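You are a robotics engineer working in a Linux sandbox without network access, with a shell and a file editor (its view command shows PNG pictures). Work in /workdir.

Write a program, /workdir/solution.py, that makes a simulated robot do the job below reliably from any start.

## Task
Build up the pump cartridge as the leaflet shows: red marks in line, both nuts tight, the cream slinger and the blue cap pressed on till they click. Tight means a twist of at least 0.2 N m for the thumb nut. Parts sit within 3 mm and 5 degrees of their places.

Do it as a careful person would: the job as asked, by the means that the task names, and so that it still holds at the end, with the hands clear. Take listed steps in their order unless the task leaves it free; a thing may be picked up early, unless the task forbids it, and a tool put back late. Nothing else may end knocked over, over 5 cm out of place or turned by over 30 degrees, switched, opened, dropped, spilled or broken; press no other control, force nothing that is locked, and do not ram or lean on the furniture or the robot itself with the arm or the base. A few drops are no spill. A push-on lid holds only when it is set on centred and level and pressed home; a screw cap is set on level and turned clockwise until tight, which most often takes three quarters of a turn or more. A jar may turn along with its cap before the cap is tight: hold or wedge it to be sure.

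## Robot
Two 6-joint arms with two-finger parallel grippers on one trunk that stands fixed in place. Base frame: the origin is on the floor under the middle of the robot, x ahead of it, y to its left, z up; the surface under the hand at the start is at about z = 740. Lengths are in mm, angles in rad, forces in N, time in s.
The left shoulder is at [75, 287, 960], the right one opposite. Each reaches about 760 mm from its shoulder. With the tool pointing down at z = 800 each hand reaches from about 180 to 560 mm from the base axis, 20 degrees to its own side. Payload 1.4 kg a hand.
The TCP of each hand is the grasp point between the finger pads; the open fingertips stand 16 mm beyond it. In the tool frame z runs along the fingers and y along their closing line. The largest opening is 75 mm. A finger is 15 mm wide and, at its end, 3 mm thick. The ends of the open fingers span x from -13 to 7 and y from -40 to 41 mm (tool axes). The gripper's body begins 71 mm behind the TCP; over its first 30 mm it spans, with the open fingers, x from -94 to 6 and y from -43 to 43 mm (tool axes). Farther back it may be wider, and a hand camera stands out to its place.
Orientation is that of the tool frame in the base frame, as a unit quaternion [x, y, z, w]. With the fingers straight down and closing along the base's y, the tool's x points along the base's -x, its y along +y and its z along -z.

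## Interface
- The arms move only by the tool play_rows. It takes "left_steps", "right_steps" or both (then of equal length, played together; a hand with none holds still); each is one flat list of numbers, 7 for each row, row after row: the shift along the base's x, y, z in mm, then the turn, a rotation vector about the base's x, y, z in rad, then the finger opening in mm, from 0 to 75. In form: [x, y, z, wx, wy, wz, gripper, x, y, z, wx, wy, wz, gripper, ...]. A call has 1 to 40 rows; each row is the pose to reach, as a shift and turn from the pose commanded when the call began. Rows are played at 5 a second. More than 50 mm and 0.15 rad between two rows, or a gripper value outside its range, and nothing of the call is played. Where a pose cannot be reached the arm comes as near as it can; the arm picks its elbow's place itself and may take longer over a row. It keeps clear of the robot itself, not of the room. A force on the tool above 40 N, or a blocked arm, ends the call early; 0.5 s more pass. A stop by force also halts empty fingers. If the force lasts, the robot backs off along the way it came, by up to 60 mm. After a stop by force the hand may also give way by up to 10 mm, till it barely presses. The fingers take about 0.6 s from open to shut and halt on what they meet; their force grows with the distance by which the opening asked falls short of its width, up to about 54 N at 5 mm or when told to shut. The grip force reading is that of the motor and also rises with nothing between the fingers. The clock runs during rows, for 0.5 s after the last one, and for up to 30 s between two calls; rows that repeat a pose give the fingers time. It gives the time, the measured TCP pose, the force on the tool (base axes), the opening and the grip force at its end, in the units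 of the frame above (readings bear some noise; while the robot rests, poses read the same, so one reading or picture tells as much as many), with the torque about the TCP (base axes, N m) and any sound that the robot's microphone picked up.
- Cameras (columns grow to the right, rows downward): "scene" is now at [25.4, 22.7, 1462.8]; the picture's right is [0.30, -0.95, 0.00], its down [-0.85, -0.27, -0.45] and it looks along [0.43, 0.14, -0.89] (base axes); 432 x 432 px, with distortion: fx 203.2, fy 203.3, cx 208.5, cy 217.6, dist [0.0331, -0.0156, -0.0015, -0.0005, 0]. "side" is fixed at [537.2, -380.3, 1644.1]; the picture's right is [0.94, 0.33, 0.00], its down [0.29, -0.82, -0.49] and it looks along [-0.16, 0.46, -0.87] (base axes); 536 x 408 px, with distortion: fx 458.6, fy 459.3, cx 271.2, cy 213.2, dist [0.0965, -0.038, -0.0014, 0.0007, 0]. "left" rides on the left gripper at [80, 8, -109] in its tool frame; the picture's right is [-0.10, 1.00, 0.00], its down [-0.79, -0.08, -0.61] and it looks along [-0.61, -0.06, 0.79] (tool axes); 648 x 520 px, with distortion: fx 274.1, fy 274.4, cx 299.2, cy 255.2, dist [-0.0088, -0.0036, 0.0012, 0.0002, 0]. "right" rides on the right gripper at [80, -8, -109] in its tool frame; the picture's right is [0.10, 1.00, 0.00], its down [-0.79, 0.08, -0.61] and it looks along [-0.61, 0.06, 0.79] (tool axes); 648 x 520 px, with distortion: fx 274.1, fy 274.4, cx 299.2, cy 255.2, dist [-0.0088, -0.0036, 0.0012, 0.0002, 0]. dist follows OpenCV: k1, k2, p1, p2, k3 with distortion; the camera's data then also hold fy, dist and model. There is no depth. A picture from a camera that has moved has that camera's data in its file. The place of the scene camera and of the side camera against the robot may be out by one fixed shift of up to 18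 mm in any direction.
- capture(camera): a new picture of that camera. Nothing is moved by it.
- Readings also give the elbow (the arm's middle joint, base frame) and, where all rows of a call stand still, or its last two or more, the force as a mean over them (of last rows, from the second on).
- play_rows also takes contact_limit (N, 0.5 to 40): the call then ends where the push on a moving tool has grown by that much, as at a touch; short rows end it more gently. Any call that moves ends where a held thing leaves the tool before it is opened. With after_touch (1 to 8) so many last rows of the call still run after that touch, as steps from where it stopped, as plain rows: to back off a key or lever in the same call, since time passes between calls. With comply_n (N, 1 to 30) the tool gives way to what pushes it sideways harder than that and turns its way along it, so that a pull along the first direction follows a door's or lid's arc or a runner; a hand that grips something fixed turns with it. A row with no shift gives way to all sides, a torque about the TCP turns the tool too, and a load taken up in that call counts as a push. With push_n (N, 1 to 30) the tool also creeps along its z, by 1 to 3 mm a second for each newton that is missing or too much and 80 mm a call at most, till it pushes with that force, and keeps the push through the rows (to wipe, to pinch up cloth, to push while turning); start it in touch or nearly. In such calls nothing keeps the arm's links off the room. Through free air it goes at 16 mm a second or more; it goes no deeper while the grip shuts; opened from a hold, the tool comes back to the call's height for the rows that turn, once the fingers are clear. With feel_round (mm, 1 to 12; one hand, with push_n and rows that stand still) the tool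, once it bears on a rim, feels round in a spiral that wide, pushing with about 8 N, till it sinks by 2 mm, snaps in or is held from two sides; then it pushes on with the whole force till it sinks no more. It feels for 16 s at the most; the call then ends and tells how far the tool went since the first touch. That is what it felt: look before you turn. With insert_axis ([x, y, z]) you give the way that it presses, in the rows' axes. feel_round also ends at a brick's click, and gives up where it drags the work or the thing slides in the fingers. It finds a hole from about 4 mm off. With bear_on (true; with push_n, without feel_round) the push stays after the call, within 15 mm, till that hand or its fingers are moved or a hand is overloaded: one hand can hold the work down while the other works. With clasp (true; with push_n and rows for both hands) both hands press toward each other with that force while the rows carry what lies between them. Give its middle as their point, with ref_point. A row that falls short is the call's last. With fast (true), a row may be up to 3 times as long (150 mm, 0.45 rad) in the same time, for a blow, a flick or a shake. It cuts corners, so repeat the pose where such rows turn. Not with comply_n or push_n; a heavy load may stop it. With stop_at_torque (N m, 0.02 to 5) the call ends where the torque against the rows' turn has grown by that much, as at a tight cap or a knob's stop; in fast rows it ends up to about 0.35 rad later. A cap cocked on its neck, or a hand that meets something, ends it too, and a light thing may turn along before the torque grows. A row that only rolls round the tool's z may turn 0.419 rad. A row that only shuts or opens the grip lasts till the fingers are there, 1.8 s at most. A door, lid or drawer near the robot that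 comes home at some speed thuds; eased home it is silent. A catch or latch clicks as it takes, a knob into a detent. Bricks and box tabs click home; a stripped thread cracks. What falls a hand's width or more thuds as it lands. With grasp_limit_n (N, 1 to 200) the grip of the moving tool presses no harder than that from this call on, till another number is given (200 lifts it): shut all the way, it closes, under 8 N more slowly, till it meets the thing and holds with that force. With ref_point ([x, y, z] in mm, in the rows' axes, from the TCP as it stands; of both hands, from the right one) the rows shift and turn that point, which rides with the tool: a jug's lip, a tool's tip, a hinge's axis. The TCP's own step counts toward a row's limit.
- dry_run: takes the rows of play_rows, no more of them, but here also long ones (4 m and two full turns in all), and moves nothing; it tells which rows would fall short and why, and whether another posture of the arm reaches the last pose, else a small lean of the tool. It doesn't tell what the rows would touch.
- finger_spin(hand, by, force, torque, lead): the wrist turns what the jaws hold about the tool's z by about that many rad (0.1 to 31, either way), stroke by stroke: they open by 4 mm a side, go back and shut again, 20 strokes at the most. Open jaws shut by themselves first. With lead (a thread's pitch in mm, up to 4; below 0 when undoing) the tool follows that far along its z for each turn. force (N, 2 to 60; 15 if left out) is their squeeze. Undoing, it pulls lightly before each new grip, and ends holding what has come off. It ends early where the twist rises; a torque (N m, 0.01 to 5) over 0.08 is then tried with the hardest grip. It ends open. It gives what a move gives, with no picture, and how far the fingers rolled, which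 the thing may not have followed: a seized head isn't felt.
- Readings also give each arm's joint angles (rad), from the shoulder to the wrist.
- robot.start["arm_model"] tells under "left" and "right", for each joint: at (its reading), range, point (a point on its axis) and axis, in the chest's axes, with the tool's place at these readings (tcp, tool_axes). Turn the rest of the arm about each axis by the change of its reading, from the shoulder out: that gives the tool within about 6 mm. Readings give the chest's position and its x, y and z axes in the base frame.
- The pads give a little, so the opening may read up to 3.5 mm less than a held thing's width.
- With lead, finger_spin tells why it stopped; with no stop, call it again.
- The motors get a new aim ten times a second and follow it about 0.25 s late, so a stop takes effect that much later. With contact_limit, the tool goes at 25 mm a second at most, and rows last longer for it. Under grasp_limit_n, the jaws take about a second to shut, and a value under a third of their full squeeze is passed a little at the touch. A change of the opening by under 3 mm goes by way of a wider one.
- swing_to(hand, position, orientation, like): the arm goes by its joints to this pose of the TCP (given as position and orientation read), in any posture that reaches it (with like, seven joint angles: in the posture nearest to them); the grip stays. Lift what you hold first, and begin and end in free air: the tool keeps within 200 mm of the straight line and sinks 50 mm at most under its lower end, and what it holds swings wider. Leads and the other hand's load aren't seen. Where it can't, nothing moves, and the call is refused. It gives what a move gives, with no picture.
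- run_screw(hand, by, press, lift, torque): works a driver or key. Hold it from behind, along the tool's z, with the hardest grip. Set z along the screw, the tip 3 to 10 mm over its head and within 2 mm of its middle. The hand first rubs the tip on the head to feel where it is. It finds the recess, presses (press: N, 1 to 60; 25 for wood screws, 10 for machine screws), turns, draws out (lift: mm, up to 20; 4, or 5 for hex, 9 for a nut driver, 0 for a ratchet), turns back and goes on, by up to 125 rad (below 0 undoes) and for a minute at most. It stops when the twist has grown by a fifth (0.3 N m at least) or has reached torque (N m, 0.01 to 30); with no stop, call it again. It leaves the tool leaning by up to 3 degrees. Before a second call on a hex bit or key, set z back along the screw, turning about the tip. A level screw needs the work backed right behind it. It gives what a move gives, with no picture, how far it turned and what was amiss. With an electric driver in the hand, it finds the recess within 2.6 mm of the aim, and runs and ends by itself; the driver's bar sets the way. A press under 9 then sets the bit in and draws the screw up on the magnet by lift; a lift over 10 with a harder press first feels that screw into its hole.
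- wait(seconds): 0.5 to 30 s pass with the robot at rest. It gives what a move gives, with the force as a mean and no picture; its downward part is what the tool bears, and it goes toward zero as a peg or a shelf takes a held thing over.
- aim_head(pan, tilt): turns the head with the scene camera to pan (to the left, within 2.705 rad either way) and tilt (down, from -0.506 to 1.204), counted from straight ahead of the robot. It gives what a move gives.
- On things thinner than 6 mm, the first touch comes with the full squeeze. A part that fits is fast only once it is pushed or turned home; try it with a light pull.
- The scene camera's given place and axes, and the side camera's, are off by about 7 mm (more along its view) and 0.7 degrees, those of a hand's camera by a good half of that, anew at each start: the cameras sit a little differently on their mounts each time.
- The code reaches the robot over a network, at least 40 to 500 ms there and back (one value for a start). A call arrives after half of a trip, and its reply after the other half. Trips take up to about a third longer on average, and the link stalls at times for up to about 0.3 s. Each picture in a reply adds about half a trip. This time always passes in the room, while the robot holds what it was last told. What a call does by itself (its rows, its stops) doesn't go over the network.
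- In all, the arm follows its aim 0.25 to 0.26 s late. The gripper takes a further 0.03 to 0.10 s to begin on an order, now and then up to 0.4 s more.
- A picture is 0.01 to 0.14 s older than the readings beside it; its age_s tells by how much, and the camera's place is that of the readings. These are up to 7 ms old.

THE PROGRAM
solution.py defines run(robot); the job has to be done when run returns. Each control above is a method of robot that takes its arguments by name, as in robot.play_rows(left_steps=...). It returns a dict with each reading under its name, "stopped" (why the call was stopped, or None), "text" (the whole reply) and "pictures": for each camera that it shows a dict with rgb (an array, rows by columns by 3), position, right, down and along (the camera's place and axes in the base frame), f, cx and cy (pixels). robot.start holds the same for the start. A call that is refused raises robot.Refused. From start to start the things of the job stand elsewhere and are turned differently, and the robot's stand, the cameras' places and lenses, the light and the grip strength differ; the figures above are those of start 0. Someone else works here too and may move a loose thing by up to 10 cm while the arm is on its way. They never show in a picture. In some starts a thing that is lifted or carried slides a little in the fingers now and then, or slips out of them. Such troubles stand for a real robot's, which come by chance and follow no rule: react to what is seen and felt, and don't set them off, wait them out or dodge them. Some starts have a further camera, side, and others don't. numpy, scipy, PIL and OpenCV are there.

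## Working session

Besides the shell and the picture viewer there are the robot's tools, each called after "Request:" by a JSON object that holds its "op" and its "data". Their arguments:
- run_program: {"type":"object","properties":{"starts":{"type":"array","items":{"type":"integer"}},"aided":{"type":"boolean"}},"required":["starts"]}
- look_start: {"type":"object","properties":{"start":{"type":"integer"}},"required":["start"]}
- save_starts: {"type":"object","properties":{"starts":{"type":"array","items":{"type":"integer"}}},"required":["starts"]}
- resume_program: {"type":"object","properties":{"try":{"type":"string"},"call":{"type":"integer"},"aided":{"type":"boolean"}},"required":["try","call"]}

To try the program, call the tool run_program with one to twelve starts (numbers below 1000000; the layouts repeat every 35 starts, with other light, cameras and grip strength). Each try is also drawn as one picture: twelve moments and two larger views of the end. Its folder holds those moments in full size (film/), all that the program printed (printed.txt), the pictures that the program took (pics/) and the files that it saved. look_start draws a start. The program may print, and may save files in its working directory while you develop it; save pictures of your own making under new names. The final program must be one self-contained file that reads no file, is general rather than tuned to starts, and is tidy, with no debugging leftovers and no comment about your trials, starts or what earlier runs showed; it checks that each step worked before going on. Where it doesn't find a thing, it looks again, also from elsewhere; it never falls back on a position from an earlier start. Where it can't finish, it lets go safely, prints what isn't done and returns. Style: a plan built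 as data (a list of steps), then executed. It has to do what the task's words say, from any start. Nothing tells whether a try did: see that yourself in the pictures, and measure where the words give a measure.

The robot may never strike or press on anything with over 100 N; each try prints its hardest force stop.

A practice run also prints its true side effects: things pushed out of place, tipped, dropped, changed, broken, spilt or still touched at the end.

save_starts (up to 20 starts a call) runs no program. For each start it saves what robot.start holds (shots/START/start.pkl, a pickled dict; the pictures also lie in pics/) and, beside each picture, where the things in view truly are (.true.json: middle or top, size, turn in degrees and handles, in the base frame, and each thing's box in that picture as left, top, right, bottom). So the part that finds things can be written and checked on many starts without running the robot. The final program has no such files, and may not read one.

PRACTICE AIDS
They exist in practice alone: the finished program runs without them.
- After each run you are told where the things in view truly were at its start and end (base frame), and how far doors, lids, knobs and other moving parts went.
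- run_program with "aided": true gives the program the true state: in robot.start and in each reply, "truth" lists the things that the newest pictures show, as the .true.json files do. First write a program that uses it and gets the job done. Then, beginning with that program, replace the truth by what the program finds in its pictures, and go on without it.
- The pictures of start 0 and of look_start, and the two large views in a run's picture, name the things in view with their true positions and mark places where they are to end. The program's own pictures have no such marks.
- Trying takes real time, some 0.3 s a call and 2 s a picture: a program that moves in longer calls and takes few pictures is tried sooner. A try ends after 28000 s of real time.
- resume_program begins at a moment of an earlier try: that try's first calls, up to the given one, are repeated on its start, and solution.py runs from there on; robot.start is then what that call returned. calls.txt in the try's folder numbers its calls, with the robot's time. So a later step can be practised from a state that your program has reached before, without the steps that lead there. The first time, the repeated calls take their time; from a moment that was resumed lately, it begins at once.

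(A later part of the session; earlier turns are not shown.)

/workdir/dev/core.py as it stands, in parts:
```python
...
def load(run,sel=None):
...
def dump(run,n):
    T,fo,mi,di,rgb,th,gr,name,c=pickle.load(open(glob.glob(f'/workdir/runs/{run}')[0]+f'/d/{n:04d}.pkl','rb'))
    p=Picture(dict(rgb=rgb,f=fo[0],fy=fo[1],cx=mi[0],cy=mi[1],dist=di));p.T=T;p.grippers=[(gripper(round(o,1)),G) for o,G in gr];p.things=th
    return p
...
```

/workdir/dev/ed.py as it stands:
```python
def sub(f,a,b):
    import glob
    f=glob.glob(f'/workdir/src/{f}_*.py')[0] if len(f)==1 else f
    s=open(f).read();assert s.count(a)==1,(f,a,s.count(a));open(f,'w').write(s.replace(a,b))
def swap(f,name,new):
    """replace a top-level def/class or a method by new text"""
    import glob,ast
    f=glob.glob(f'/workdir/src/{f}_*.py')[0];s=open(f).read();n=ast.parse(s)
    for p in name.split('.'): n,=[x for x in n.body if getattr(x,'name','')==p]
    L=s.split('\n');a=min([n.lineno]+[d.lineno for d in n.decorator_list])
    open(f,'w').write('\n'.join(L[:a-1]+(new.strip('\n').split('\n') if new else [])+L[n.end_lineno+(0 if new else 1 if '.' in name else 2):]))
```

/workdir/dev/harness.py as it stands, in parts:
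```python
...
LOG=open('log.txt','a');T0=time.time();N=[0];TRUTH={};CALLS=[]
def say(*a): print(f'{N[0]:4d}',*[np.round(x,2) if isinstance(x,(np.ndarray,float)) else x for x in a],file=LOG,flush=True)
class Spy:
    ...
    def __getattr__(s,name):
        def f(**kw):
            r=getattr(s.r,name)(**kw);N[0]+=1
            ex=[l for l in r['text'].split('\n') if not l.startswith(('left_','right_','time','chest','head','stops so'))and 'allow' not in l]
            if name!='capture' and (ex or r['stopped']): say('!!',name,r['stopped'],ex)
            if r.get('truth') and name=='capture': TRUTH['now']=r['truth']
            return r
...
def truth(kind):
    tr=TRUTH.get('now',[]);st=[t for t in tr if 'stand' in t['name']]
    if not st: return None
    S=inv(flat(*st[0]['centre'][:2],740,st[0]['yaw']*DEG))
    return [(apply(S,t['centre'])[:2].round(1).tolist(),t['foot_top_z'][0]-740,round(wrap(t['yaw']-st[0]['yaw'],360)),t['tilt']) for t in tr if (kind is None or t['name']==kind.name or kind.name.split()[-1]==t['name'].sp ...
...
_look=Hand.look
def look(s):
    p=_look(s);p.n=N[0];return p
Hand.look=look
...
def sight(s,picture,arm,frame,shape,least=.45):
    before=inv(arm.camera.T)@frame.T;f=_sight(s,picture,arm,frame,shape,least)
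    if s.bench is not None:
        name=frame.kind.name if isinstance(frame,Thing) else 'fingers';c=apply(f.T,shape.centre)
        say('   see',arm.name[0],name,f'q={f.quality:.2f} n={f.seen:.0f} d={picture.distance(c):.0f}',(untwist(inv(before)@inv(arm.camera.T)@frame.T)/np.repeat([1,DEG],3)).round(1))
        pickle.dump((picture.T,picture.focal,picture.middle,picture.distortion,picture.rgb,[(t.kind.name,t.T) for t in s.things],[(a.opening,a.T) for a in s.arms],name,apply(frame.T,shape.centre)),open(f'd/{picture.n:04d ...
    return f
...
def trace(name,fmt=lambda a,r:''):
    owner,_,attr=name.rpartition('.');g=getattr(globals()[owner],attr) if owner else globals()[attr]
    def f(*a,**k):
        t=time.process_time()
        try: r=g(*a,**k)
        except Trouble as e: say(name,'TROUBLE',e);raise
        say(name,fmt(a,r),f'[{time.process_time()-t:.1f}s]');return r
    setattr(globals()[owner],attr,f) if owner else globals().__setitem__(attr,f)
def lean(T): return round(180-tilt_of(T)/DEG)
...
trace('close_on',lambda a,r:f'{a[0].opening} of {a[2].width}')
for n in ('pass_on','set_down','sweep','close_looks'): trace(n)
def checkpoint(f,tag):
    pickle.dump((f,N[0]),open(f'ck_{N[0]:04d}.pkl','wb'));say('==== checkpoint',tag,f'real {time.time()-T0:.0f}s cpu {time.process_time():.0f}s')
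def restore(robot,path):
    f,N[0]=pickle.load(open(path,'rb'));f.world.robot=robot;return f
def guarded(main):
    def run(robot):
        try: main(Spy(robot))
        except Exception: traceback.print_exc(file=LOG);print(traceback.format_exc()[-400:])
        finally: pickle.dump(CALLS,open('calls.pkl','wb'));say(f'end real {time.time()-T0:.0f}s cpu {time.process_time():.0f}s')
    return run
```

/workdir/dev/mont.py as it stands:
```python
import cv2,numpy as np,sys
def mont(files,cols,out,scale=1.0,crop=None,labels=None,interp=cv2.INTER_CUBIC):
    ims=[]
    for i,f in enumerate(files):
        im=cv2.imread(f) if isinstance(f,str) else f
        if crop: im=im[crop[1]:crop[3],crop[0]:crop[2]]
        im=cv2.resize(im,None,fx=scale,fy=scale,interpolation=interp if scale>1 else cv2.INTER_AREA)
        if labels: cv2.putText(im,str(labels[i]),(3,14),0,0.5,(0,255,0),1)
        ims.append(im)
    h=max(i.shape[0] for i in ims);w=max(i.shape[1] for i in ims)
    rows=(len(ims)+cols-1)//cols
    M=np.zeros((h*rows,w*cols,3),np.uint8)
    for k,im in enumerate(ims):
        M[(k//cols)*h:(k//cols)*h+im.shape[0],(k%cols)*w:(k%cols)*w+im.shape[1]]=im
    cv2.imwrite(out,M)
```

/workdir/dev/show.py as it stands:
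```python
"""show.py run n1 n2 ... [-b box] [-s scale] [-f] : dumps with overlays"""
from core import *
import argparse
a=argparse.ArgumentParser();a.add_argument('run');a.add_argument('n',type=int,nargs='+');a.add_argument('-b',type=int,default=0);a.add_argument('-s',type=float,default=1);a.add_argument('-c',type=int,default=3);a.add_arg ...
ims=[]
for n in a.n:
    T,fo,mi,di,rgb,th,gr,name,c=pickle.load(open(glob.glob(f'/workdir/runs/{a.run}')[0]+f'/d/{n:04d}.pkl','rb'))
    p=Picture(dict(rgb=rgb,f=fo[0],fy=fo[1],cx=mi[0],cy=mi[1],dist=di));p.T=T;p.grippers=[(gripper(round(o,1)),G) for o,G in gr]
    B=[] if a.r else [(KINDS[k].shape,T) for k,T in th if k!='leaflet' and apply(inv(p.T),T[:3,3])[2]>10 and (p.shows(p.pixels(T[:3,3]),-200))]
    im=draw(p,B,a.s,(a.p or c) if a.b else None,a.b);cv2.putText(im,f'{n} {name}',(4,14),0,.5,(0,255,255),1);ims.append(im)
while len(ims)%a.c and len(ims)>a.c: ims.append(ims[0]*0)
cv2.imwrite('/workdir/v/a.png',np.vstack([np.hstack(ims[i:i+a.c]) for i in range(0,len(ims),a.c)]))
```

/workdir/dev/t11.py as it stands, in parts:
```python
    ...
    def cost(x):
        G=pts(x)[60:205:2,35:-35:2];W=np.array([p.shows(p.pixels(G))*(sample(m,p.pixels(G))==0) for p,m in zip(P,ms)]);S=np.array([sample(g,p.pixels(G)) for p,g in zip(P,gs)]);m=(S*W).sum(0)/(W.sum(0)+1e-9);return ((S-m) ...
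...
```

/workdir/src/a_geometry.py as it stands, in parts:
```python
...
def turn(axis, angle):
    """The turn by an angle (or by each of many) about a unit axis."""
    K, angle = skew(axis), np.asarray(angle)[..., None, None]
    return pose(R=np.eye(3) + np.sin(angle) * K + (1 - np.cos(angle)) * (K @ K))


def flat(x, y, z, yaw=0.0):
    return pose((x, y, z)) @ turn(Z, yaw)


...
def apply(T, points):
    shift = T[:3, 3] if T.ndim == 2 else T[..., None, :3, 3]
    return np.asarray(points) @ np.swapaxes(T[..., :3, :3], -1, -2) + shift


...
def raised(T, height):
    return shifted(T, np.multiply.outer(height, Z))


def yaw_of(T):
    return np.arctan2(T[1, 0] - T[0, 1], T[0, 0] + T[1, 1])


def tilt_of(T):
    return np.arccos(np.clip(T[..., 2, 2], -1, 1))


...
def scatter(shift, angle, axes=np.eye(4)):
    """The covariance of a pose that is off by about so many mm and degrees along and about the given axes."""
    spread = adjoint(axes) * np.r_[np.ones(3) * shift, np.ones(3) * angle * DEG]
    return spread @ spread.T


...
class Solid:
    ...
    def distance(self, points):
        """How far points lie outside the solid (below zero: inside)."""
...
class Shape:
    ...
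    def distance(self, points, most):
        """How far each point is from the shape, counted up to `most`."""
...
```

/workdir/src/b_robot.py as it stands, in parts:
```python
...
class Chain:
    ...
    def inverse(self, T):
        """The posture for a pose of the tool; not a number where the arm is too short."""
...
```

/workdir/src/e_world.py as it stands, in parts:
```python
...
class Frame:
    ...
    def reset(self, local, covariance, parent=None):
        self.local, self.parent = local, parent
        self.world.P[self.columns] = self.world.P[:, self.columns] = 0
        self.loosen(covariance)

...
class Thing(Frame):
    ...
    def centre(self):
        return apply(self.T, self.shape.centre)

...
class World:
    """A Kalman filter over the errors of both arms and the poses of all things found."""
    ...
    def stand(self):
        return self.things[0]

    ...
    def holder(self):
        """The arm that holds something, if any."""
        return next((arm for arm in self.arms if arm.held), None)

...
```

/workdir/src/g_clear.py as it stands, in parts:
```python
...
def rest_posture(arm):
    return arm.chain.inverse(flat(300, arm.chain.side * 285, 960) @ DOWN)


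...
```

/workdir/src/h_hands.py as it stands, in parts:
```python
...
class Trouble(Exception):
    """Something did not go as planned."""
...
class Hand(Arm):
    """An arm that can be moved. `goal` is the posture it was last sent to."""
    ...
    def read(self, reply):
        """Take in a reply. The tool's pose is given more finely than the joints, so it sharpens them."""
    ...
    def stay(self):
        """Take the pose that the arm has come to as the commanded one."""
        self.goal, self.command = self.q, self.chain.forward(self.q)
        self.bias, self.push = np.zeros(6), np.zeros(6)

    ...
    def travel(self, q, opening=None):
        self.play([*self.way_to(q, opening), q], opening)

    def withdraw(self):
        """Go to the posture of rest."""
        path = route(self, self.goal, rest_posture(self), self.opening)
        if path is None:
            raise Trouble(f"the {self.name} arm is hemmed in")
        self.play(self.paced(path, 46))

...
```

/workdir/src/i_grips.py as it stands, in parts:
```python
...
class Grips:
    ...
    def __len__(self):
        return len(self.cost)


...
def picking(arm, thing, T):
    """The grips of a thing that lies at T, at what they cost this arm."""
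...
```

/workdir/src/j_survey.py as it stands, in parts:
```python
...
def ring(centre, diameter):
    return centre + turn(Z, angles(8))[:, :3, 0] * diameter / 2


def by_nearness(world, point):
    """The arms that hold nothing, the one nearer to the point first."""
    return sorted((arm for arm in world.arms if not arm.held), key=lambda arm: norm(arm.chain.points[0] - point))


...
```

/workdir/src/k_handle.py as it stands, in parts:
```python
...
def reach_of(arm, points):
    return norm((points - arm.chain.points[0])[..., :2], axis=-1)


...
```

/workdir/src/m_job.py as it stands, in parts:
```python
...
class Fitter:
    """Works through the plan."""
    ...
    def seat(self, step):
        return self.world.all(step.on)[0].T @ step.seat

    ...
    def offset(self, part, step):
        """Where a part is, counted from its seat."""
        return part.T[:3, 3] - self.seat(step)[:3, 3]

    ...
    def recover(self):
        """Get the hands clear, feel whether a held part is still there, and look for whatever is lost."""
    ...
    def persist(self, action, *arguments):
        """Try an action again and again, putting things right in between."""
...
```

```bash
cd /workdir; df -h . | tail -1; du -sh runs; ls runs/026*/pics | head -5; ls runs/026*/pics | wc -l
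cd dev; python3 - <<'E'
from ed import *
h='/workdir/dev/harness.py'
sub(h,"p=_look(s);p.n=N[0];return p","p=_look(s);p.n=N[0];cv2.imwrite(f'd/{p.n:04d}.jpg',p.rgb[...,::-1],[1,97,cv2.IMWRITE_JPEG_SAMPLING_FACTOR,cv2.IMWRITE_JPEG_SAMPLING_FACTOR_444]);keep(s.world,p,'look',s.T[:3,3]);return p\ndef keep(s,p,name,c): pickle.dump((p.T,p.focal,p.middle,p.distortion,TRUTH.get('now'),[(t.kind.name,t.T) for t in s.things],[(a.opening,a.T) for a in s.arms],name,c),open(f'd/{p.n:04d}.pkl','wb'))")
s=open(h).read();a=s.index("        pickle.dump((picture.T");b=s.index("\n",a);s=s[:a]+"        keep(s,picture,name,apply(frame.T,shape.centre))"+s[b:]
s=s.replace("if s.bench is not None:","if s.bench is not None and least<9:")
s=s.replace("for n in ('pass_on','set_down','sweep','close_looks'): trace(n)","""for n in ('pass_on','sweep','Hand.back_off','Fitter.press','Fitter.tighten','Fitter.line_up'): trace(n)
trace('set_down',lambda a,r:f'{a[1][:3,3].round()}')
trace('close_looks',lambda a,r:f'{a[1].round()} {a[2]} {[p.n for p in r]}')
trace('seek',lambda a,r:f'{a[1].name} {[(t.centre.round(),round(tilt_of(t.T)/DEG)) for t in a[0].all(a[1])]} true {ab(a[1])}')
trace('seek_stand',lambda a,r:f'{a[0].stand.centre.round()} {yaw_of(a[0].stand.T)/DEG:.0f} true {ab(STAND)}')
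trace('plan_slide',lambda a,r:f'{r[0]} {[t.kind.name for t in r[1]]}')
trace('slide_stand',lambda a,r:f'{a[0].stand.centre.round()}')
trace('Fitter.tap',lambda a,r:f'{a[4]} aim {a[5][:2].round(1)} {r[0].round(1)} {r[1].round(1)} F {a[1].force}')
trace('Fitter.lower',lambda a,r:f'{a[0].offset(a[1].held,a[2]).round(1)} lean {lean(a[1].T)} {a[1].name}')
trace('Fitter.is_caught',lambda a,r:r)
trace('Fitter.is_tight',lambda a,r:f'{r} {a[1].torque} {a[1].opening}')
trace('stroke',lambda a,r:f'{a[0].name} {r[0]:.1f} {r[2]:.1f}')
trace('Fitter.bear_down',lambda a,r:f'{a[0].world.clicks} {a[1].force}')
trace('Fitter.inspect',lambda a,r:f'{np.round(r,2)} {[p.n for p in a[2]]} {truth(a[1].kind)}')
def ab(k): return [(t['centre'],t['yaw'],t['tilt']) for t in TRUTH.get('now',[]) if t['name']==k.name or k.name.split()[-1]==t['name'].split()[-1] and k in (WASHER,VALVE,CAP,SLINGER,STAND)]
class TimeUp(Exception): pass
LIMIT=[1e9]
_print=print
def print(*a,**k): _print(*a,**k) if k else say('PRINT',*a)""")
s=s.replace("            r=getattr(s.r,name)(**kw);N[0]+=1","            if time.time()-T0>LIMIT[0] or os.path.exists('/workdir/STOP'): raise TimeUp()\n            r=getattr(s.r,name)(**kw);N[0]+=1")
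s=s.replace(";print(traceback.format_exc()[-400:])",";_print(traceback.format_exc()[-200:])")
open(h,'w').write(s)
c='/workdir/dev/core.py'
sub(c,"""    T,fo,mi,di,rgb,th,gr,name,c=pickle.load(open(glob.glob(f'/workdir/runs/{run}')[0]+f'/d/{n:04d}.pkl','rb'))
""","""    d=glob.glob(f'/workdir/runs/{run}')[0]+f'/d/{n:04d}';T,fo,mi,di,tr,th,gr,name,c=pickle.load(open(d+'.pkl','rb'));rgb=cv2.imread(d+'.jpg')[...,::-1]
""")
sub(c,";p.things=th",";p.things=th;p.name=name;p.c=c;p.truth=tr;p.n=n")
s=open('show.py').read();a=s.index("    T,fo");b=s.index("    B=[]");s=s[:a]+"    p=dump(a.run,n);th,name,c=p.things,p.name,p.c\n"+s[b:];open('show.py','w').write(s)
E
cat > x1.py <<'E'
ATTEMPTS=4;LIMIT[0]=4200
def main(robot):
    f=Fitter(robot);w=f.world
    f.persist(f.survey);say('found',len(w.things),[(t.kind.name,round(t.merit,2)) for t in w.things if t.merit<.4]);checkpoint(f,'survey')
    try: f.persist(f.bring_stand_near)
    except Trouble as e: say('GAVE UP stand',e)
    checkpoint(f,'stand')
    for k,st in enumerate(PLAN):
        try:
            if st.on is STAND or any(t.fitted for t in w.all(st.on)): f.persist(f.carry_out,st)
        except TimeUp: raise
        except Exception as e:
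            say('GAVE UP',st.kind.name,repr(e))
            if not isinstance(e,Trouble): traceback.print_exc(file=LOG)
            if st.kind in PLATES: break
            with suppress(Trouble): f.recover()
        checkpoint(f,f'{k+1} {st.kind.name}')
    f.persist(f.leave)
    for p in range(2):
        by_nearness(w,w.stand.centre)[0].look_at(ring(w.stand.centre+40*Z,100),(25,65)[p]);say('END',[(t['name'].split()[-1],) for t in TRUTH.get('now',[])].__len__(),truth(None))
run=guarded(main)
E
cat > mock.py <<'E'
"""dev: a perfect robot without pictures, to shake out errors in the logic"""
import core,os,sys
os.makedirs('/tmp/mock',exist_ok=True);os.chdir('/tmp/mock')
exec('''
class R:
    Refused=KeyError
def play(s,postures,opening=None,**o):
    postures=np.array(postures)
    if np.isnan(postures).any(): raise Trouble("nan")
    s.aim(postures);CNT[0]+=1;CNT[1]+=len(postures)*.2+.8
    if opening is not None: s.asked=opening
    s.q=s.goal=postures[-1];s.opening=max(s.asked,W[0] if s.asked==0 else 0) if not s.held else s.width
    s.torque=-s.push[3:]+(0,0,.3*('stop_at_torque' in o));s.world.clicks+=s.push[2]<-23
Hand.play=play;W=[0];CNT=[0,0]
class Pic: pass
def look(s):
    p=Pic();p.arm=s;p.T=s.camera.T;return p
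Hand.look=look
World.sight=lambda s,p,a,f,sh,least=0:Fit(f.T,0,60,100)
_c=close_on
def close_on(a,t,g): W[0]=g.width;_c(a,t,g);W[0]=24;print(a.name[0]+str(round(g.width)),end=' ')
World.lose=lambda s,t:t.kind is STAND or print('LOSE',end=' ')
Fitter.inspect=lambda *a:(.5,0)
def tr(n):
    g=globals()[n]
    def f(*a): print(n,end=' ');return g(*a)
    globals()[n]=f
for n in ('pass_on','set_down','slide_stand'): tr(n)
_la=Hand.look_at
def look_at(s,pts,*a,**k):
    p=_la(s,pts,*a,**k)
    if p is None or norm(p.T[:3,3]-pts[0])>320: print('NOVIEW' if p is None else 'far',end=' ')
    return p
Hand.look_at=look_at
ATTEMPTS=3
for r in sys.argv[1:]:
    w=pickle.load(open(f'/workdir/dev/sv{r}.pkl','rb'))[0];f=Fitter.__new__(Fitter);f.world=w;f.placed={};w.lost=[];w.clicks=0;CNT[:]=0,0;t0=time.time()
    for a in w.arms: a.q=a.goal=rest_posture(a);a.opening=30;a.stay();a.width=0
    print('\\n##',r,int(r)%35,w.stand.centre.round(),end=' ')
    try: f.persist(f.bring_stand_near)
    except Trouble as e: print('GAVE UP',e,end=' ')
    print(w.stand.centre.round(),end=' ')
    for k,st in enumerate(PLAN):
        if all(t.fitted for t in w.all(st.kind)): t=w.add(st.kind,f.seat(st),scatter(1,1));t.fitted=True;continue
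        print(f'|{k+1}',end=' ')
        try: f.persist(f.carry_out,st)
        except Trouble as e:
            print('GAVE UP',e,end=' ')
            if st not in f.placed: t=w.holder.held if w.holder else [t for t in w.all(st.kind) if not t.fitted][0];t.reset(f.seat(st),scatter(1,1));t.fitted=True
            for a in w.arms: a.held=None;a.q=a.goal=rest_posture(a)
    f.persist(f.leave);print(np.round(CNT),round(time.time()-t0),flush=True)
''',core.__dict__)
E
(timeout 550 python3 mock.py 105 106 107 > /tmp/a.txt 2>&1 &  timeout 550 python3 mock.py 112 119 120 > /tmp/b.txt 2>&1; wait); cat /tmp/a.txt /tmp/b.txt
```

```text
/dev/vda        252G  3.1G   79G   4% /
1015M	runs
088_right.json
088_right.png
090_left.json
090_left.png
093_left.json
56

## 105 0 [405.  71. 796.] [405.  71. 796.] |1 l6 NOVIEW |2 l6 NOVIEW |3 l32 |4 l8 |5 l4 |6 l4 |7 l60 |8 l60 |9 l12 NOVIEW |10 r4 pass_on l4 |11 r4 |12 l60 pass_on r60 |13 r18 |14 r18 |15 l24 trying again: the thumb nut does not go in
trying again: the thumb nut does not go in
set_down LOSE l24 GAVE UP the thumb nut does not go in |16 r24 trying again: the thumb nut does not go in
trying again: the thumb nut does not go in
set_down LOSE l24 GAVE UP the thumb nut does not go in |17 l24 |18 r24 |19 l14 NOVIEW |20 l14 [ 547. 1927.] 35

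## 106 1 [564. 105. 796.] l4 set_down slide_stand l60 [434.  75. 795.] |1 l6 NOVIEW |2 trying again: the left arm has no free way
trying again: the left arm has no free way
GAVE UP the left arm has no free way |3 l32 |4 l14 |5 l4 |6 l4 |7 l60 |8 l60 |9 l12 |10 l4 |11 l4 |12 l60 set_down l60 |13 r18 |14 r18 |15 r24 trying again: the thumb nut does not go in
trying again: the thumb nut does not go in
set_down LOSE l24 GAVE UP the thumb nut does not go in |16 r24 trying again: the thumb nut does not go in
trying again: the thumb nut does not go in
set_down LOSE l24 GAVE UP the thumb nut does not go in |17 trying again: the left arm has no free way
trying again: the left arm has no free way
GAVE UP the left arm has no free way |18 r24 |19 l14 |20 r14 set_down l14 [ 544. 1900.] 51

## 107 2 [439. 157. 796.] [439. 157. 796.] |1 l6 |2 l6 |3 l60 set_down l60 |4 l14 |5 l4 |6 l4 |7 l60 |8 l32 |9 l12 |10 l4 |11 r4 pass_on l4 |12 l60 set_down l60 |13 l18 |14 l18 |15 l24 NOVIEW trying again: the thumb nut does not go in
trying again: the thumb nut does not go in
set_down LOSE l24 GAVE UP the thumb nut does not go in |16 r24 trying again: the thumb nut does not go in
trying again: the thumb nut does not go in
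set_down LOSE l24 GAVE UP the thumb nut does not go in |17 r24 |18 l24 |19 l14 |20 r14 [ 564. 1989.] 41

## 112 7 [642.  76. 796.] l60 set_down slide_stand l6 slide_stand l6 slide_stand l60 [342.  92. 795.] |1 r6 NOVIEW |2 r6 |3 l60 |4 l14 |5 r4 |6 r4 |7 l60 |8 l60 |9 l12 |10 r4 |11 r4 |12 l60 |13 r18 |14 r18 trying again: the right arm has no free way
trying again: the right arm has no free way
set_down LOSE LOSE GAVE UP the washer lies where it cannot be gripped |15 r24 trying again: the thumb nut does not go in
trying again: the thumb nut does not go in
set_down LOSE l24 GAVE UP the thumb nut does not go in |16 LOSE trying again: the thumb nut lies where it cannot be gripped
LOSE trying again: the thumb nut lies where it cannot be gripped
LOSE GAVE UP the thumb nut lies where it cannot be gripped |17 r24 |18 r24 |19 r14 |20 r14 set_down l14 [ 461. 1571.] 46

## 119 14 [615.  78. 796.] l24 set_down slide_stand l6 slide_stand l60 [375.  65. 795.] |1 r6 NOVIEW |2 r6 NOVIEW |3 l60 |4 l8 |5 r4 |6 l4 |7 l60 |8 l60 |9 l12 |10 l4 |11 LOSE trying again: the short vane lies where it cannot be gripped
LOSE trying again: the short vane lies where it cannot be gripped
LOSE GAVE UP the short vane lies where it cannot be gripped |12 l60 |13 r18 |14 r18 |15 l24 trying again: the thumb nut does not go in
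trying again: the thumb nut does not go in
set_down LOSE l24 GAVE UP the thumb nut does not go in |16 LOSE trying again: the thumb nut lies where it cannot be gripped
LOSE trying again: the thumb nut lies where it cannot be gripped
LOSE GAVE UP the thumb nut lies where it cannot be gripped |17 l24 |18 r24 |19 LOSE trying again: the blue cap lies where it cannot be gripped
LOSE trying again: the blue cap lies where it cannot be gripped
LOSE GAVE UP the blue cap lies where it cannot be gripped |20 l14 [ 400. 1390.] 33

## 120 15 [612. 283. 796.] l60 set_down l60 set_down slide_stand l60 [352. 253. 795.] |1 l6 |2 l6 |3 l32 |4 l14 |5 l4 |6 l4 |8 l32 |9 l12 |10 l4 |11 l4 |12 l60 |13 l18 |14 l18 |15 l24 trying again: the thumb nut does not go in
trying again: the thumb nut does not go in
set_down LOSE l24 GAVE UP the thumb nut does not go in |16 LOSE trying again: the thumb nut lies where it cannot be gripped
LOSE trying again: the thumb nut lies where it cannot be gripped
LOSE GAVE UP the thumb nut lies where it cannot be gripped |17 trying again: the left arm has no free way
trying again: the left arm has no free way
GAVE UP the left arm has no free way |18 LOSE trying again: the slinger lies where it cannot be gripped
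LOSE trying again: the slinger lies where it cannot be gripped
LOSE GAVE UP the slinger lies where it cannot be gripped |19 r14 trying again: the right arm has no free way
trying again: the right arm has no free way
set_down LOSE l14 |20 l14 [ 402. 1402.] 34
```

```bash
cd /workdir/dev; sed -i 's/^Fitter.inspect=lambda \*a:(.5,0)/Fitter.inspect=lambda *a:(.5,0);Fitter.is_caught=lambda *a:True\n_w=Hand.way_to\ndef way_to(s,q,o=None):\n    try: return _w(s,q,o)\n    except Trouble:\n        o=s.world.other(s);print([(s.forward(x)[:3,3].round(),x,arm_gap(s,x,40).round(),mutual_gap(s,x,o,o.q).round(),body_gap(hand_balls(s,x,40),s.world.obstacles()).round()) for x in (s.goal,q)]);raise\nHand.way_to=way_to/' mock.py; sed -i 's/^ATTEMPTS=3/ATTEMPTS=1/' mock.py
(timeout 550 python3 mock.py 106 112 > /tmp/a.txt 2>&1 &  timeout 550 python3 mock.py 120 > /tmp/b.txt 2>&1; wait); cat /tmp/a.txt /tmp/b.txt | sed 's/np.float64//g; s/array//g'
cat > t24.py <<'E'
from core import *
for r in range(105,129):
    w,P=pickle.load(open(f'sv{r}.pkl','rb'))
    for t in w.things[4:]:
        c=min(picking(a,t,t.T).cost.min() for a in w.arms)
        if c>3: print(r%35,t.kind.name,t.centre.round(),round(tilt_of(t.T)/DEG),round(min(reach_of(a,t.centre) for a in w.arms)),round(c,1))
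E
python3 t24.py
```

```text
## 106 1 [564. 105. 796.] l4 set_down slide_stand l60 [434.  75. 795.] |1 l6 NOVIEW |2 [(([456.,  52., 890.]), ([0.48, 0.76, 1.12, 1.22, 1.56, 1.71]), (70.0), (180.0), (22.0)), (([ 419., -150.,  815.]), ([ 1.13,  1.34,  0.47,  1.17,  2.07, -1.78]), (70.0), (-19.0), (31.0))]
GAVE UP the left arm has no free way |3 l32 |4 l14 |5 l4 |6 l4 NOVIEW |7 l60 |8 l60 |9 l12 |10 l4 |11 l4 |12 l60 set_down l60 |13 r18 |14 r18 |15 r24 |16 r24 |17 [(([425., 114., 892.]), ([ 0.6 ,  0.55,  1.46,  1.09,  1.56, -1.58]), (79.0), (211.0), (18.0)), (([ 305., -192.,  810.]), ([ 1.24,  1.16,  0.69,  1.17,  1.67, -1.95]), (21.0), (-13.0), (25.0))]
GAVE UP the left arm has no free way |18 r24 |19 l14 |20 r14 set_down l14 [ 372. 1259.] 37

## 112 7 [642.  76. 796.] l60 set_down slide_stand l6 slide_stand l6 slide_stand l60 [342.  92. 795.] |1 r6 NOVIEW |2 r6 |3 l60 |4 l14 |5 r4 |6 r4 |7 l60 |8 l60 |9 l12 |10 r4 |11 r4 |12 l60 |13 r18 |14 r18 [(([ 506., -254.,  805.]), ([-0.04,  0.82,  1.42,  0.95,  1.46,  1.58]), (89.0), (393.0), (26.0)), (([350., 130., 889.]), ([0.86, 0.97, 0.78, 1.38, 1.44, 1.88]), (56.0), (-6.0), (16.0))]
GAVE UP the right arm has no free way |15 r24 |16 LOSE GAVE UP the thumb nut lies where it cannot be gripped |17 r24 |18 r24 |19 r14 |20 r14 set_down l14 [ 367. 1237.] 37

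## 120 15 [612. 283. 796.] l60 set_down l60 GAVE UP there is no place to put the end cover down [612. 283. 796.] |1 set_down LOSE l6 |2 l6 |3 l60 set_down l60 |4 l14 |5 l4 |6 l4 |8 l32 |9 l12 |10 l4 set_down l4 set_down l4 set_down l4 set_down l4 set_down l4 set_down GAVE UP no grip was found from which the short vane can be fitted |11 l4 set_down l4 |12 l60 |13 l18 |14 l18 |15 l24 |16 LOSE GAVE UP the thumb nut lies where it cannot be gripped |17 [(([300., 285., 963.]), ([0.05, 0.05, 1.85, 1.24, 1.57, 0.05]), (54.0), (415.0), (152.0)), (([ 421., -175.,  801.]), ([0.98, 1.09, 0.95, 0.48, 1.86, 0.38]), (95.0), (-5.0), (32.0))]
GAVE UP the left arm has no free way |18 LOSE GAVE UP the slinger lies where it cannot be gripped |19 r14 set_down l14 set_down l14 set_down l14 set_down l14 set_down l14 set_down GAVE UP no grip was found from which the blue cap can be fitted |20 l14 [ 423. 1405.] 60
3 short vane [681.  -5. 747.] 0 688 inf
4 middle plate [723. 577. 752.] 12 718 inf
6 red valve [ 758. -133.  749.] 0 718 inf
7 thumb nut [ 716. -162.  747.] 0 671 inf
9 end cover [575. 492. 751.] 16 550 inf
12 end cover [578. 457. 751.] 12 541 inf
14 thumb nut [ 722. -133.  749.] 1 682 inf
14 blue cap [ 740. -192.  752.] 0 689 inf
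14 short vane [714. -89. 747.] 0 688 inf
15 thumb nut [704.  21. 748.] 1 701 inf
15 slinger [704. -47. 745.] 0 692 inf
16 thin stator ring [657. 658. 761.] 5 696 inf
20 middle plate [614. 570. 744.] 0 617 inf
23 middle plate [624. 628. 759.] 2 652 inf
23 short rotor [700. 609. 761.] 1 711 inf
23 thumb nut [ 720. -115.  749.] 1 685 inf
23 slinger [697. -18. 745.] 0 697 inf
```

```bash
cd /workdir; ls runs/020*/pics | tr '\n' ' ' | grep -o "2[12][0-9]_[a-z]*.png" | tr '\n' ' '; python3 -c "
import cv2,glob,numpy as np
fs=[f for f in sorted(glob.glob('runs/020*/pics/*.png')) if f.split('/')[-1][:3] in ('148','149','150','151','152','153','154','155','156','157','158','159','160','161','162','163','164','165','166','167','168','169','170','171','172') and 'right' in f]
print(fs)
ims=[cv2.imread(f)[::-1,::-1] for f in fs[-3:]]
a=cv2.resize(cv2.imread('start0/pics/000_scene.png')[130:400,80:400],(648,520))
cv2.imwrite('v/a.png',(255*(np.vstack([np.hstack(ims[:2]),np.hstack([ims[2],a])])/255)**.6).astype('uint8'))"
```

```text
211_right.png 212_left.png 227_left.png 228_right.png ['runs/020_start0/pics/153_right.png', 'runs/020_start0/pics/165_right.png']Traceback (most recent call last):
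  File "<string>", line 7, in <module>
    cv2.imwrite('v/a.png',(255*(np.vstack([np.hstack(ims[:2]),np.hstack([ims[2],a])])/255)**.6).astype('uint8'))
                                                                         ~~~^^^
IndexError: list index out of range
```

View /workdir/v/a.png

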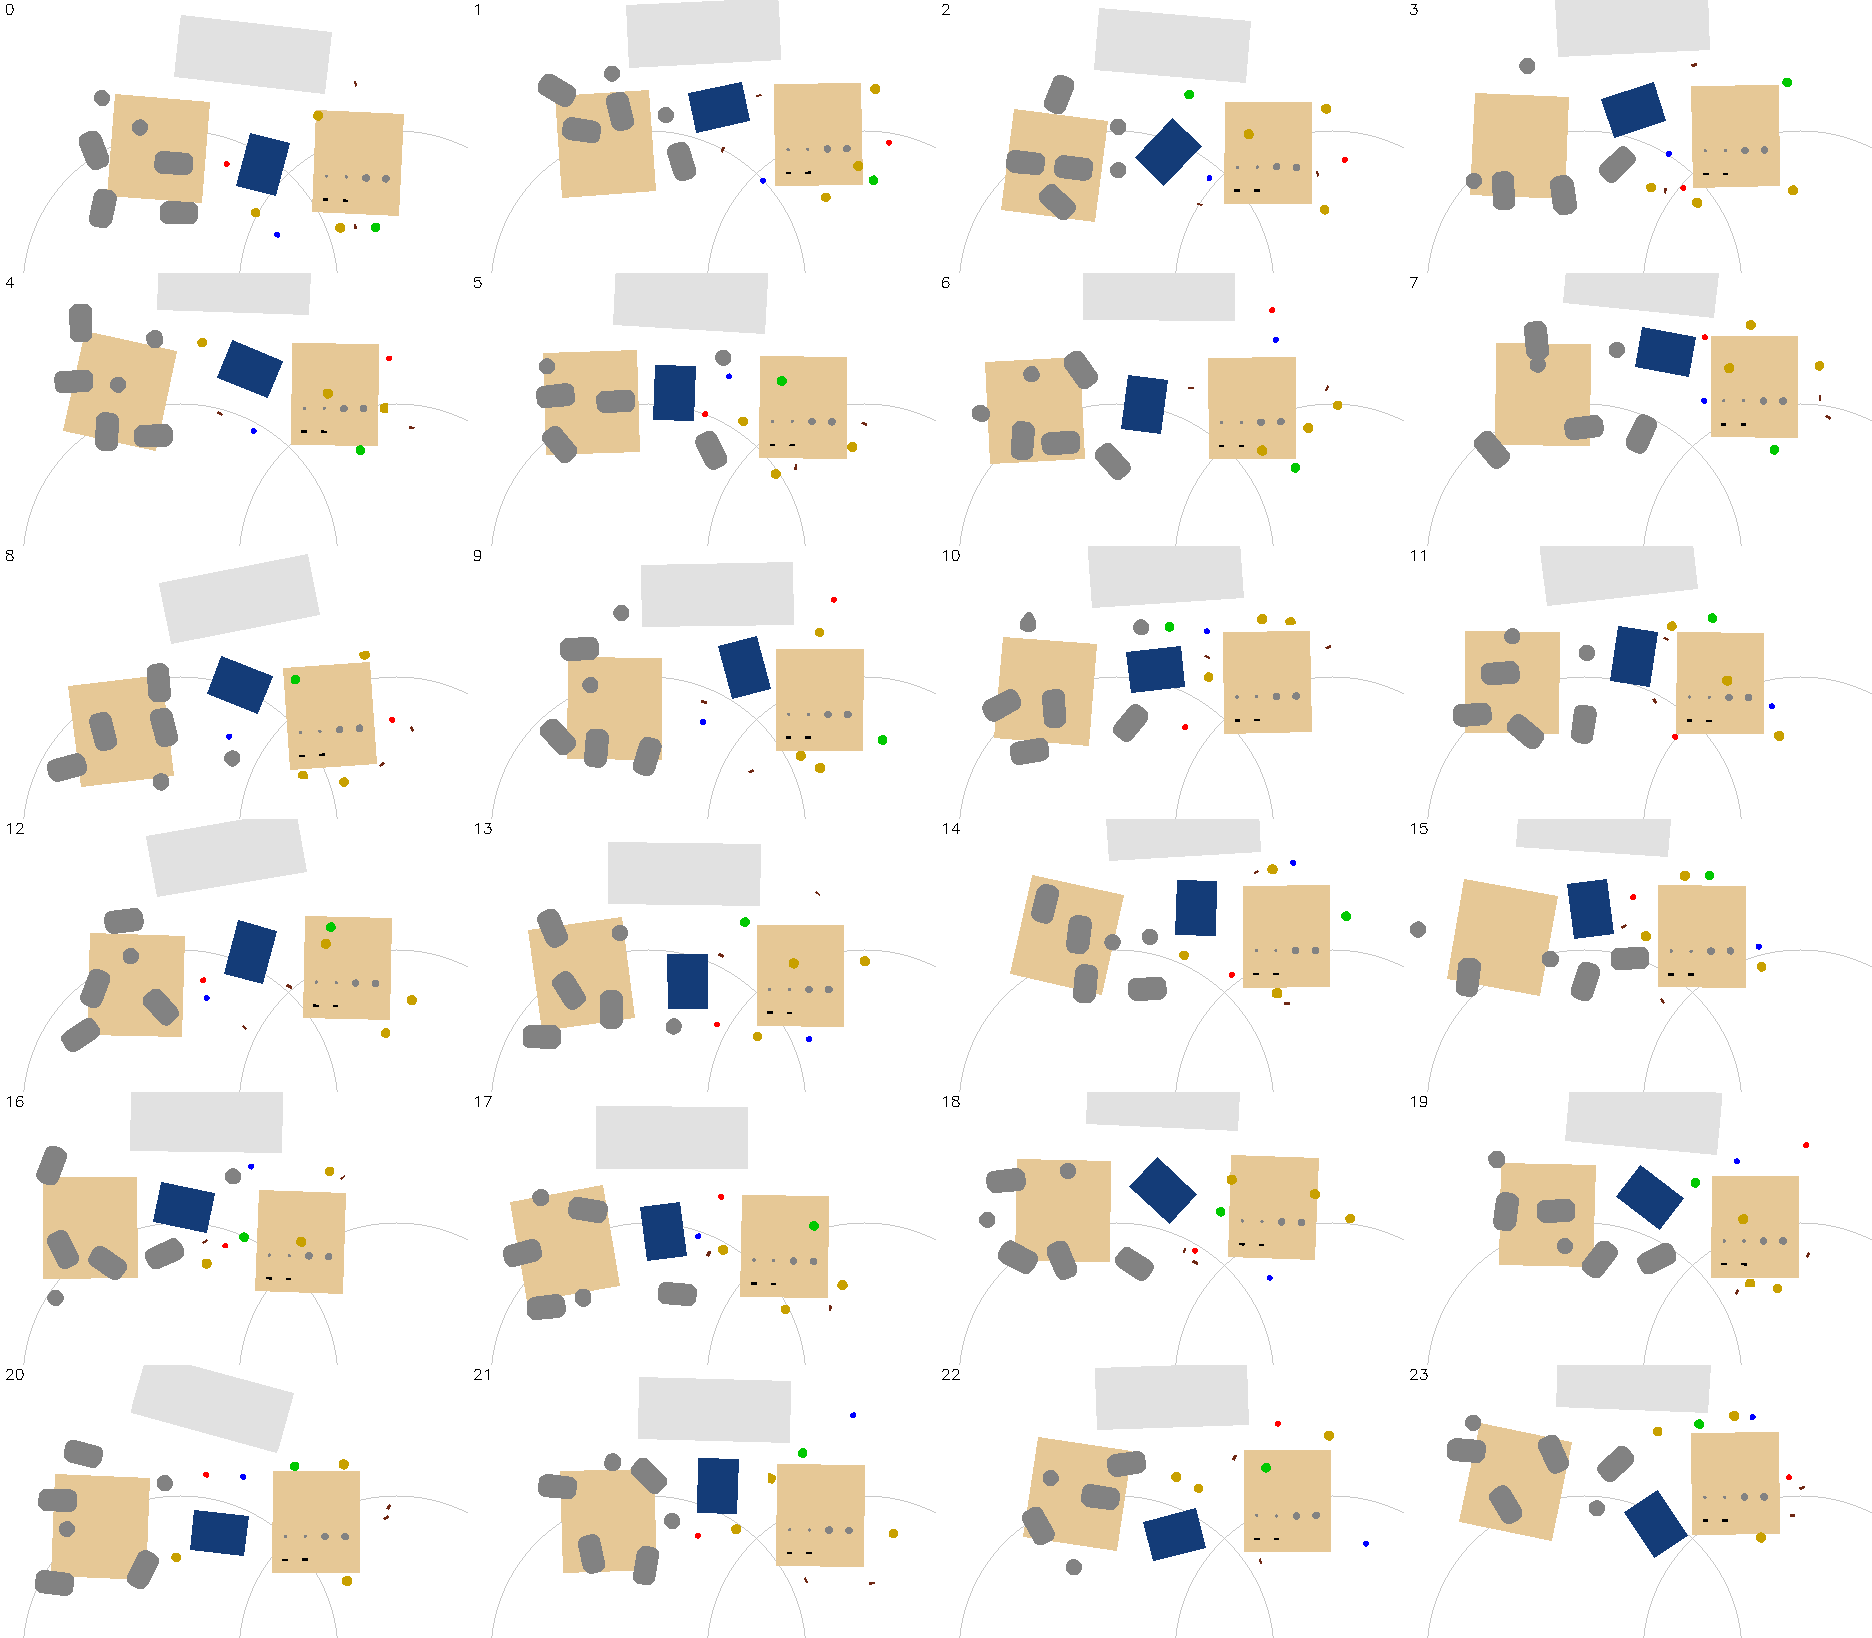

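```bash
cd /workdir; rm v/a.png; python3 -c "
import cv2,glob,numpy as np
fs=sorted(glob.glob('runs/020*/pics/*right.png'))+sorted(glob.glob('runs/026*/pics/*right.png'))[-4:]
fs=fs[::max(1,len(fs)//6)][:6];print(fs)
ims=[cv2.resize(cv2.imread(f)[::-1,::-1],(486,390)) for f in fs]
cv2.imwrite('v/a.png',(255*(np.vstack([np.hstack(ims[:3]),np.hstack(ims[3:])])/255)**.6).astype('uint8'))"
```

```text
['runs/020_start0/pics/087_right.png', 'runs/020_start0/pics/138_right.png', 'runs/020_start0/pics/197_right.png', 'runs/020_start0/pics/252_right.png', 'runs/020_start0/pics/281_right.png', 'runs/020_start0/pics/327_right.png']
```

View /workdir/v/a.png

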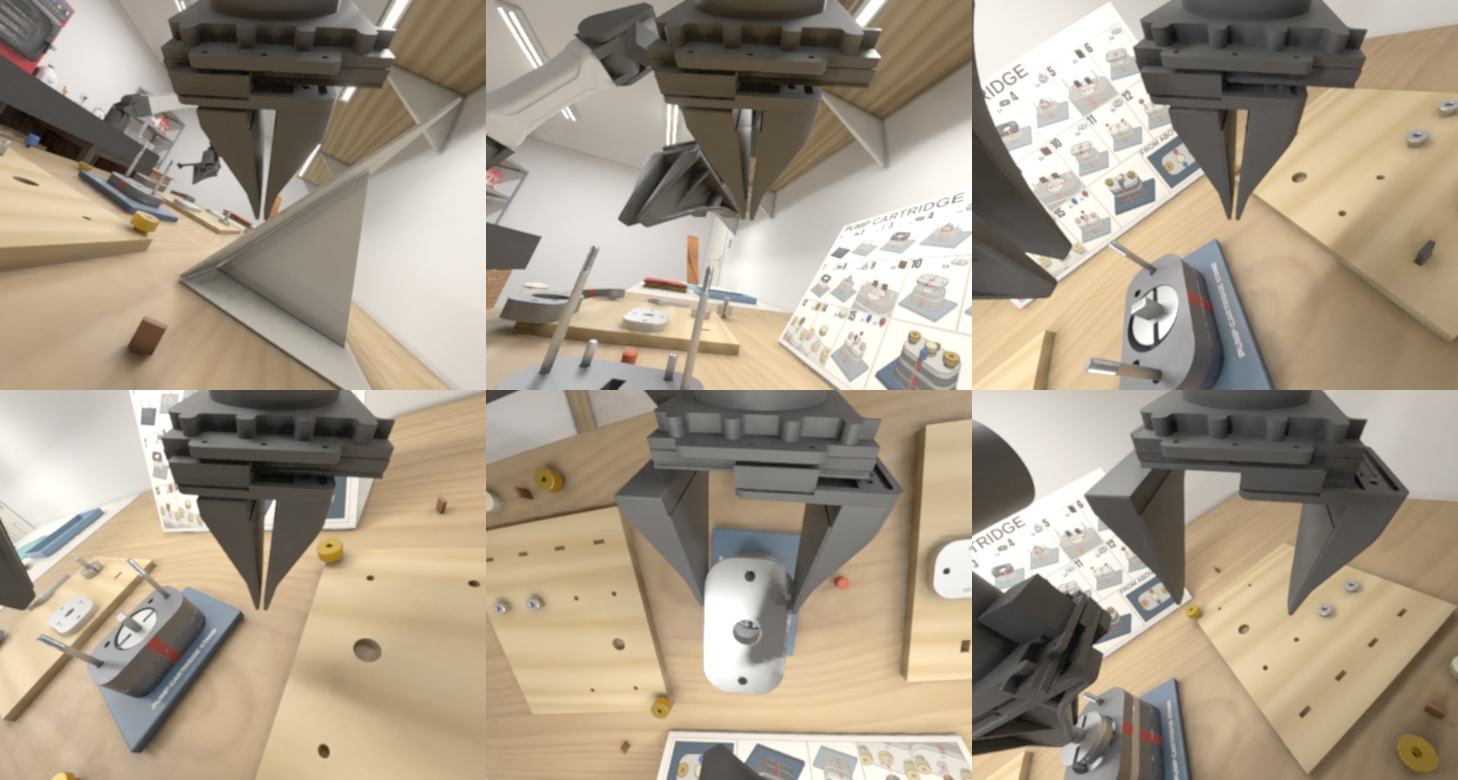

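```bash
cd /workdir; cp dev/x1.py dev/x_full.py; cat > dev/x1.py <<'E'
def main(robot):
    f=restore(robot,'/workdir/runs/016_start0/ck_0069.pkl');w=f.world;w.stand.local=raised(w.stand.local,-1.7);w.clicks=0;w.lost=[]
    for h in w.arms: h.read(robot.start);h.push=np.zeros(6)
    a,o=w.left,w.right
    for T in (flat(400,40,900,np.pi/2)@DOWN,flat(420,60,900,0)@DOWN,flat(500,60,950,0)@turn(Y,-55*DEG)@DOWN):
        a.travel(a.inverse(T),20);eyes=[]
        for el in (-30,0,45):
            p=o.look_at(ring(a.camera.T[:3,3],50),el,taken=eyes)
            if p: eyes.append(p.T[:3,3]);keep(w,p,'cam',a.camera.T[:3,3]);say(p.distance(a.camera.T[:3,3]))
        o.withdraw()
run=guarded(main)
E
```

```text
(no output)
```

Request:
{"op": "resume_program", "data": {"try": "016_start0", "call": 69, "aided": true}}

```text
start 0: the program ran to its end; ended at 226 s after 23 calls; force stops 0; side effects: none; picture: runs/027_start0/film.png
truly, at the start (base frame, mm): cartridge stand middle [396.0, 71.0, 794.0], turned -15.0 degrees; thick stator ring middle [267.0, 303.0, 766.0], turned -92.0 degrees; middle plate middle [440.0, 534.0, 754.0], turned 21.0 degrees; thin stator ring middle [281.0, 512.0, 760.0], turned -12.0 degrees; end cover middle [402.0, 312.0, 761.0], turned -94.0 degrees; tall rotor middle [585.0, 510.0, 766.0], turned 71.0 degrees; short rotor middle [502.0, 404.0, 777.0], turned 86.0 degrees; long vane middle [298.0, -101.0, 760.0], turned -93.0 degrees; short vane middle [619.0, -187.0, 748.0], turned 14.0 degrees; dowel pin middle [363.0, -105.0, 759.0], turned -93.0 degrees; clamp washer middle [357.0, -215.0, 764.0], turned -93.0 degrees; long vane middle [295.0, -156.0, 760.0], turned -93.0 degrees; short vane middle [224.0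, -186.0, 748.0], turned 10.0 degrees; dowel pin middle [360.0, -160.0, 759.0], turned -93.0 degrees; clamp washer middle [354.0, -269.0, 764.0], turned -93.0 degrees; bearing bush middle [262.0, 91.0, 748.0], turned 19.0 degrees
truly, at the end (base frame, mm): cartridge stand middle [396.0, 71.0, 794.0], turned -15.0 degrees; thick stator ring middle [267.0, 303.0, 766.0], turned -92.0 degrees; middle plate middle [440.0, 534.0, 754.0], turned 21.0 degrees; thin stator ring middle [281.0, 512.0, 760.0], turned -12.0 degrees; end cover middle [402.0, 312.0, 761.0], turned -94.0 degrees; tall rotor middle [585.0, 510.0, 766.0], turned 71.0 degrees; short rotor middle [502.0, 404.0, 777.0], turned 86.0 degrees; long vane middle [298.0, -101.0, 760.0], turned -93.0 degrees; short vane middle [619.0, -187.0, 748.0], turned 14.0 degrees; dowel pin middle [363.0, -105.0, 759.0], turned -93.0 degrees; clamp washer middle [357.0, -215.0, 764.0], turned -93.0 degrees; long vane middle [295.0, -156.0, 760.0], turned -93.0 degrees; short vane middle [224.0, -186.0, 748.0], turned 10.0 degrees; dowel pin middle [360.0, -160.0, 759.0], turned -93.0 degrees; clamp washer middle [354.0, -269.0, 764.0], turned -93.0 degrees; bearing bush middle [262.0, 91.0, 748.0], turned 19.0 degrees
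e 10, in main
    o.withdraw()
    ~~~~~~~~~~^^
  File "/workdir/src/h_hands.py", line 126, in withdraw
    raise Trouble(f"the {self.name} arm is hemmed in")
core.Trouble: the right arm is hemmed in
```

```bash
cd /workdir/dev; cat ../runs/027*/log.txt; python3 show.py '027*' $(ls ../runs/027*/d/*.jpg | xargs -n1 basename | sed 's/.jpg//; s/^0*//') -b 260 -s 1.6 -r
```

```text
  72 196.22
  74 153.89
  76 160.83
  80 166.87
  82 168.69
  84 174.47
  88 160.38
  90 158.38
  92 230.27
Traceback (most recent call last):
  File "/workdir/dev/harness.py", line 84, in run
    try: main(Spy(robot))
         ~~~~^^^^^^^^^^^^
  File "/workdir/dev/x1.py", line 10, in main
    o.withdraw()
    ~~~~~~~~~~^^
  File "/workdir/src/h_hands.py", line 126, in withdraw
    raise Trouble(f"the {self.name} arm is hemmed in")
core.Trouble: the right arm is hemmed in
  92 end real 45s cpu 4s
```

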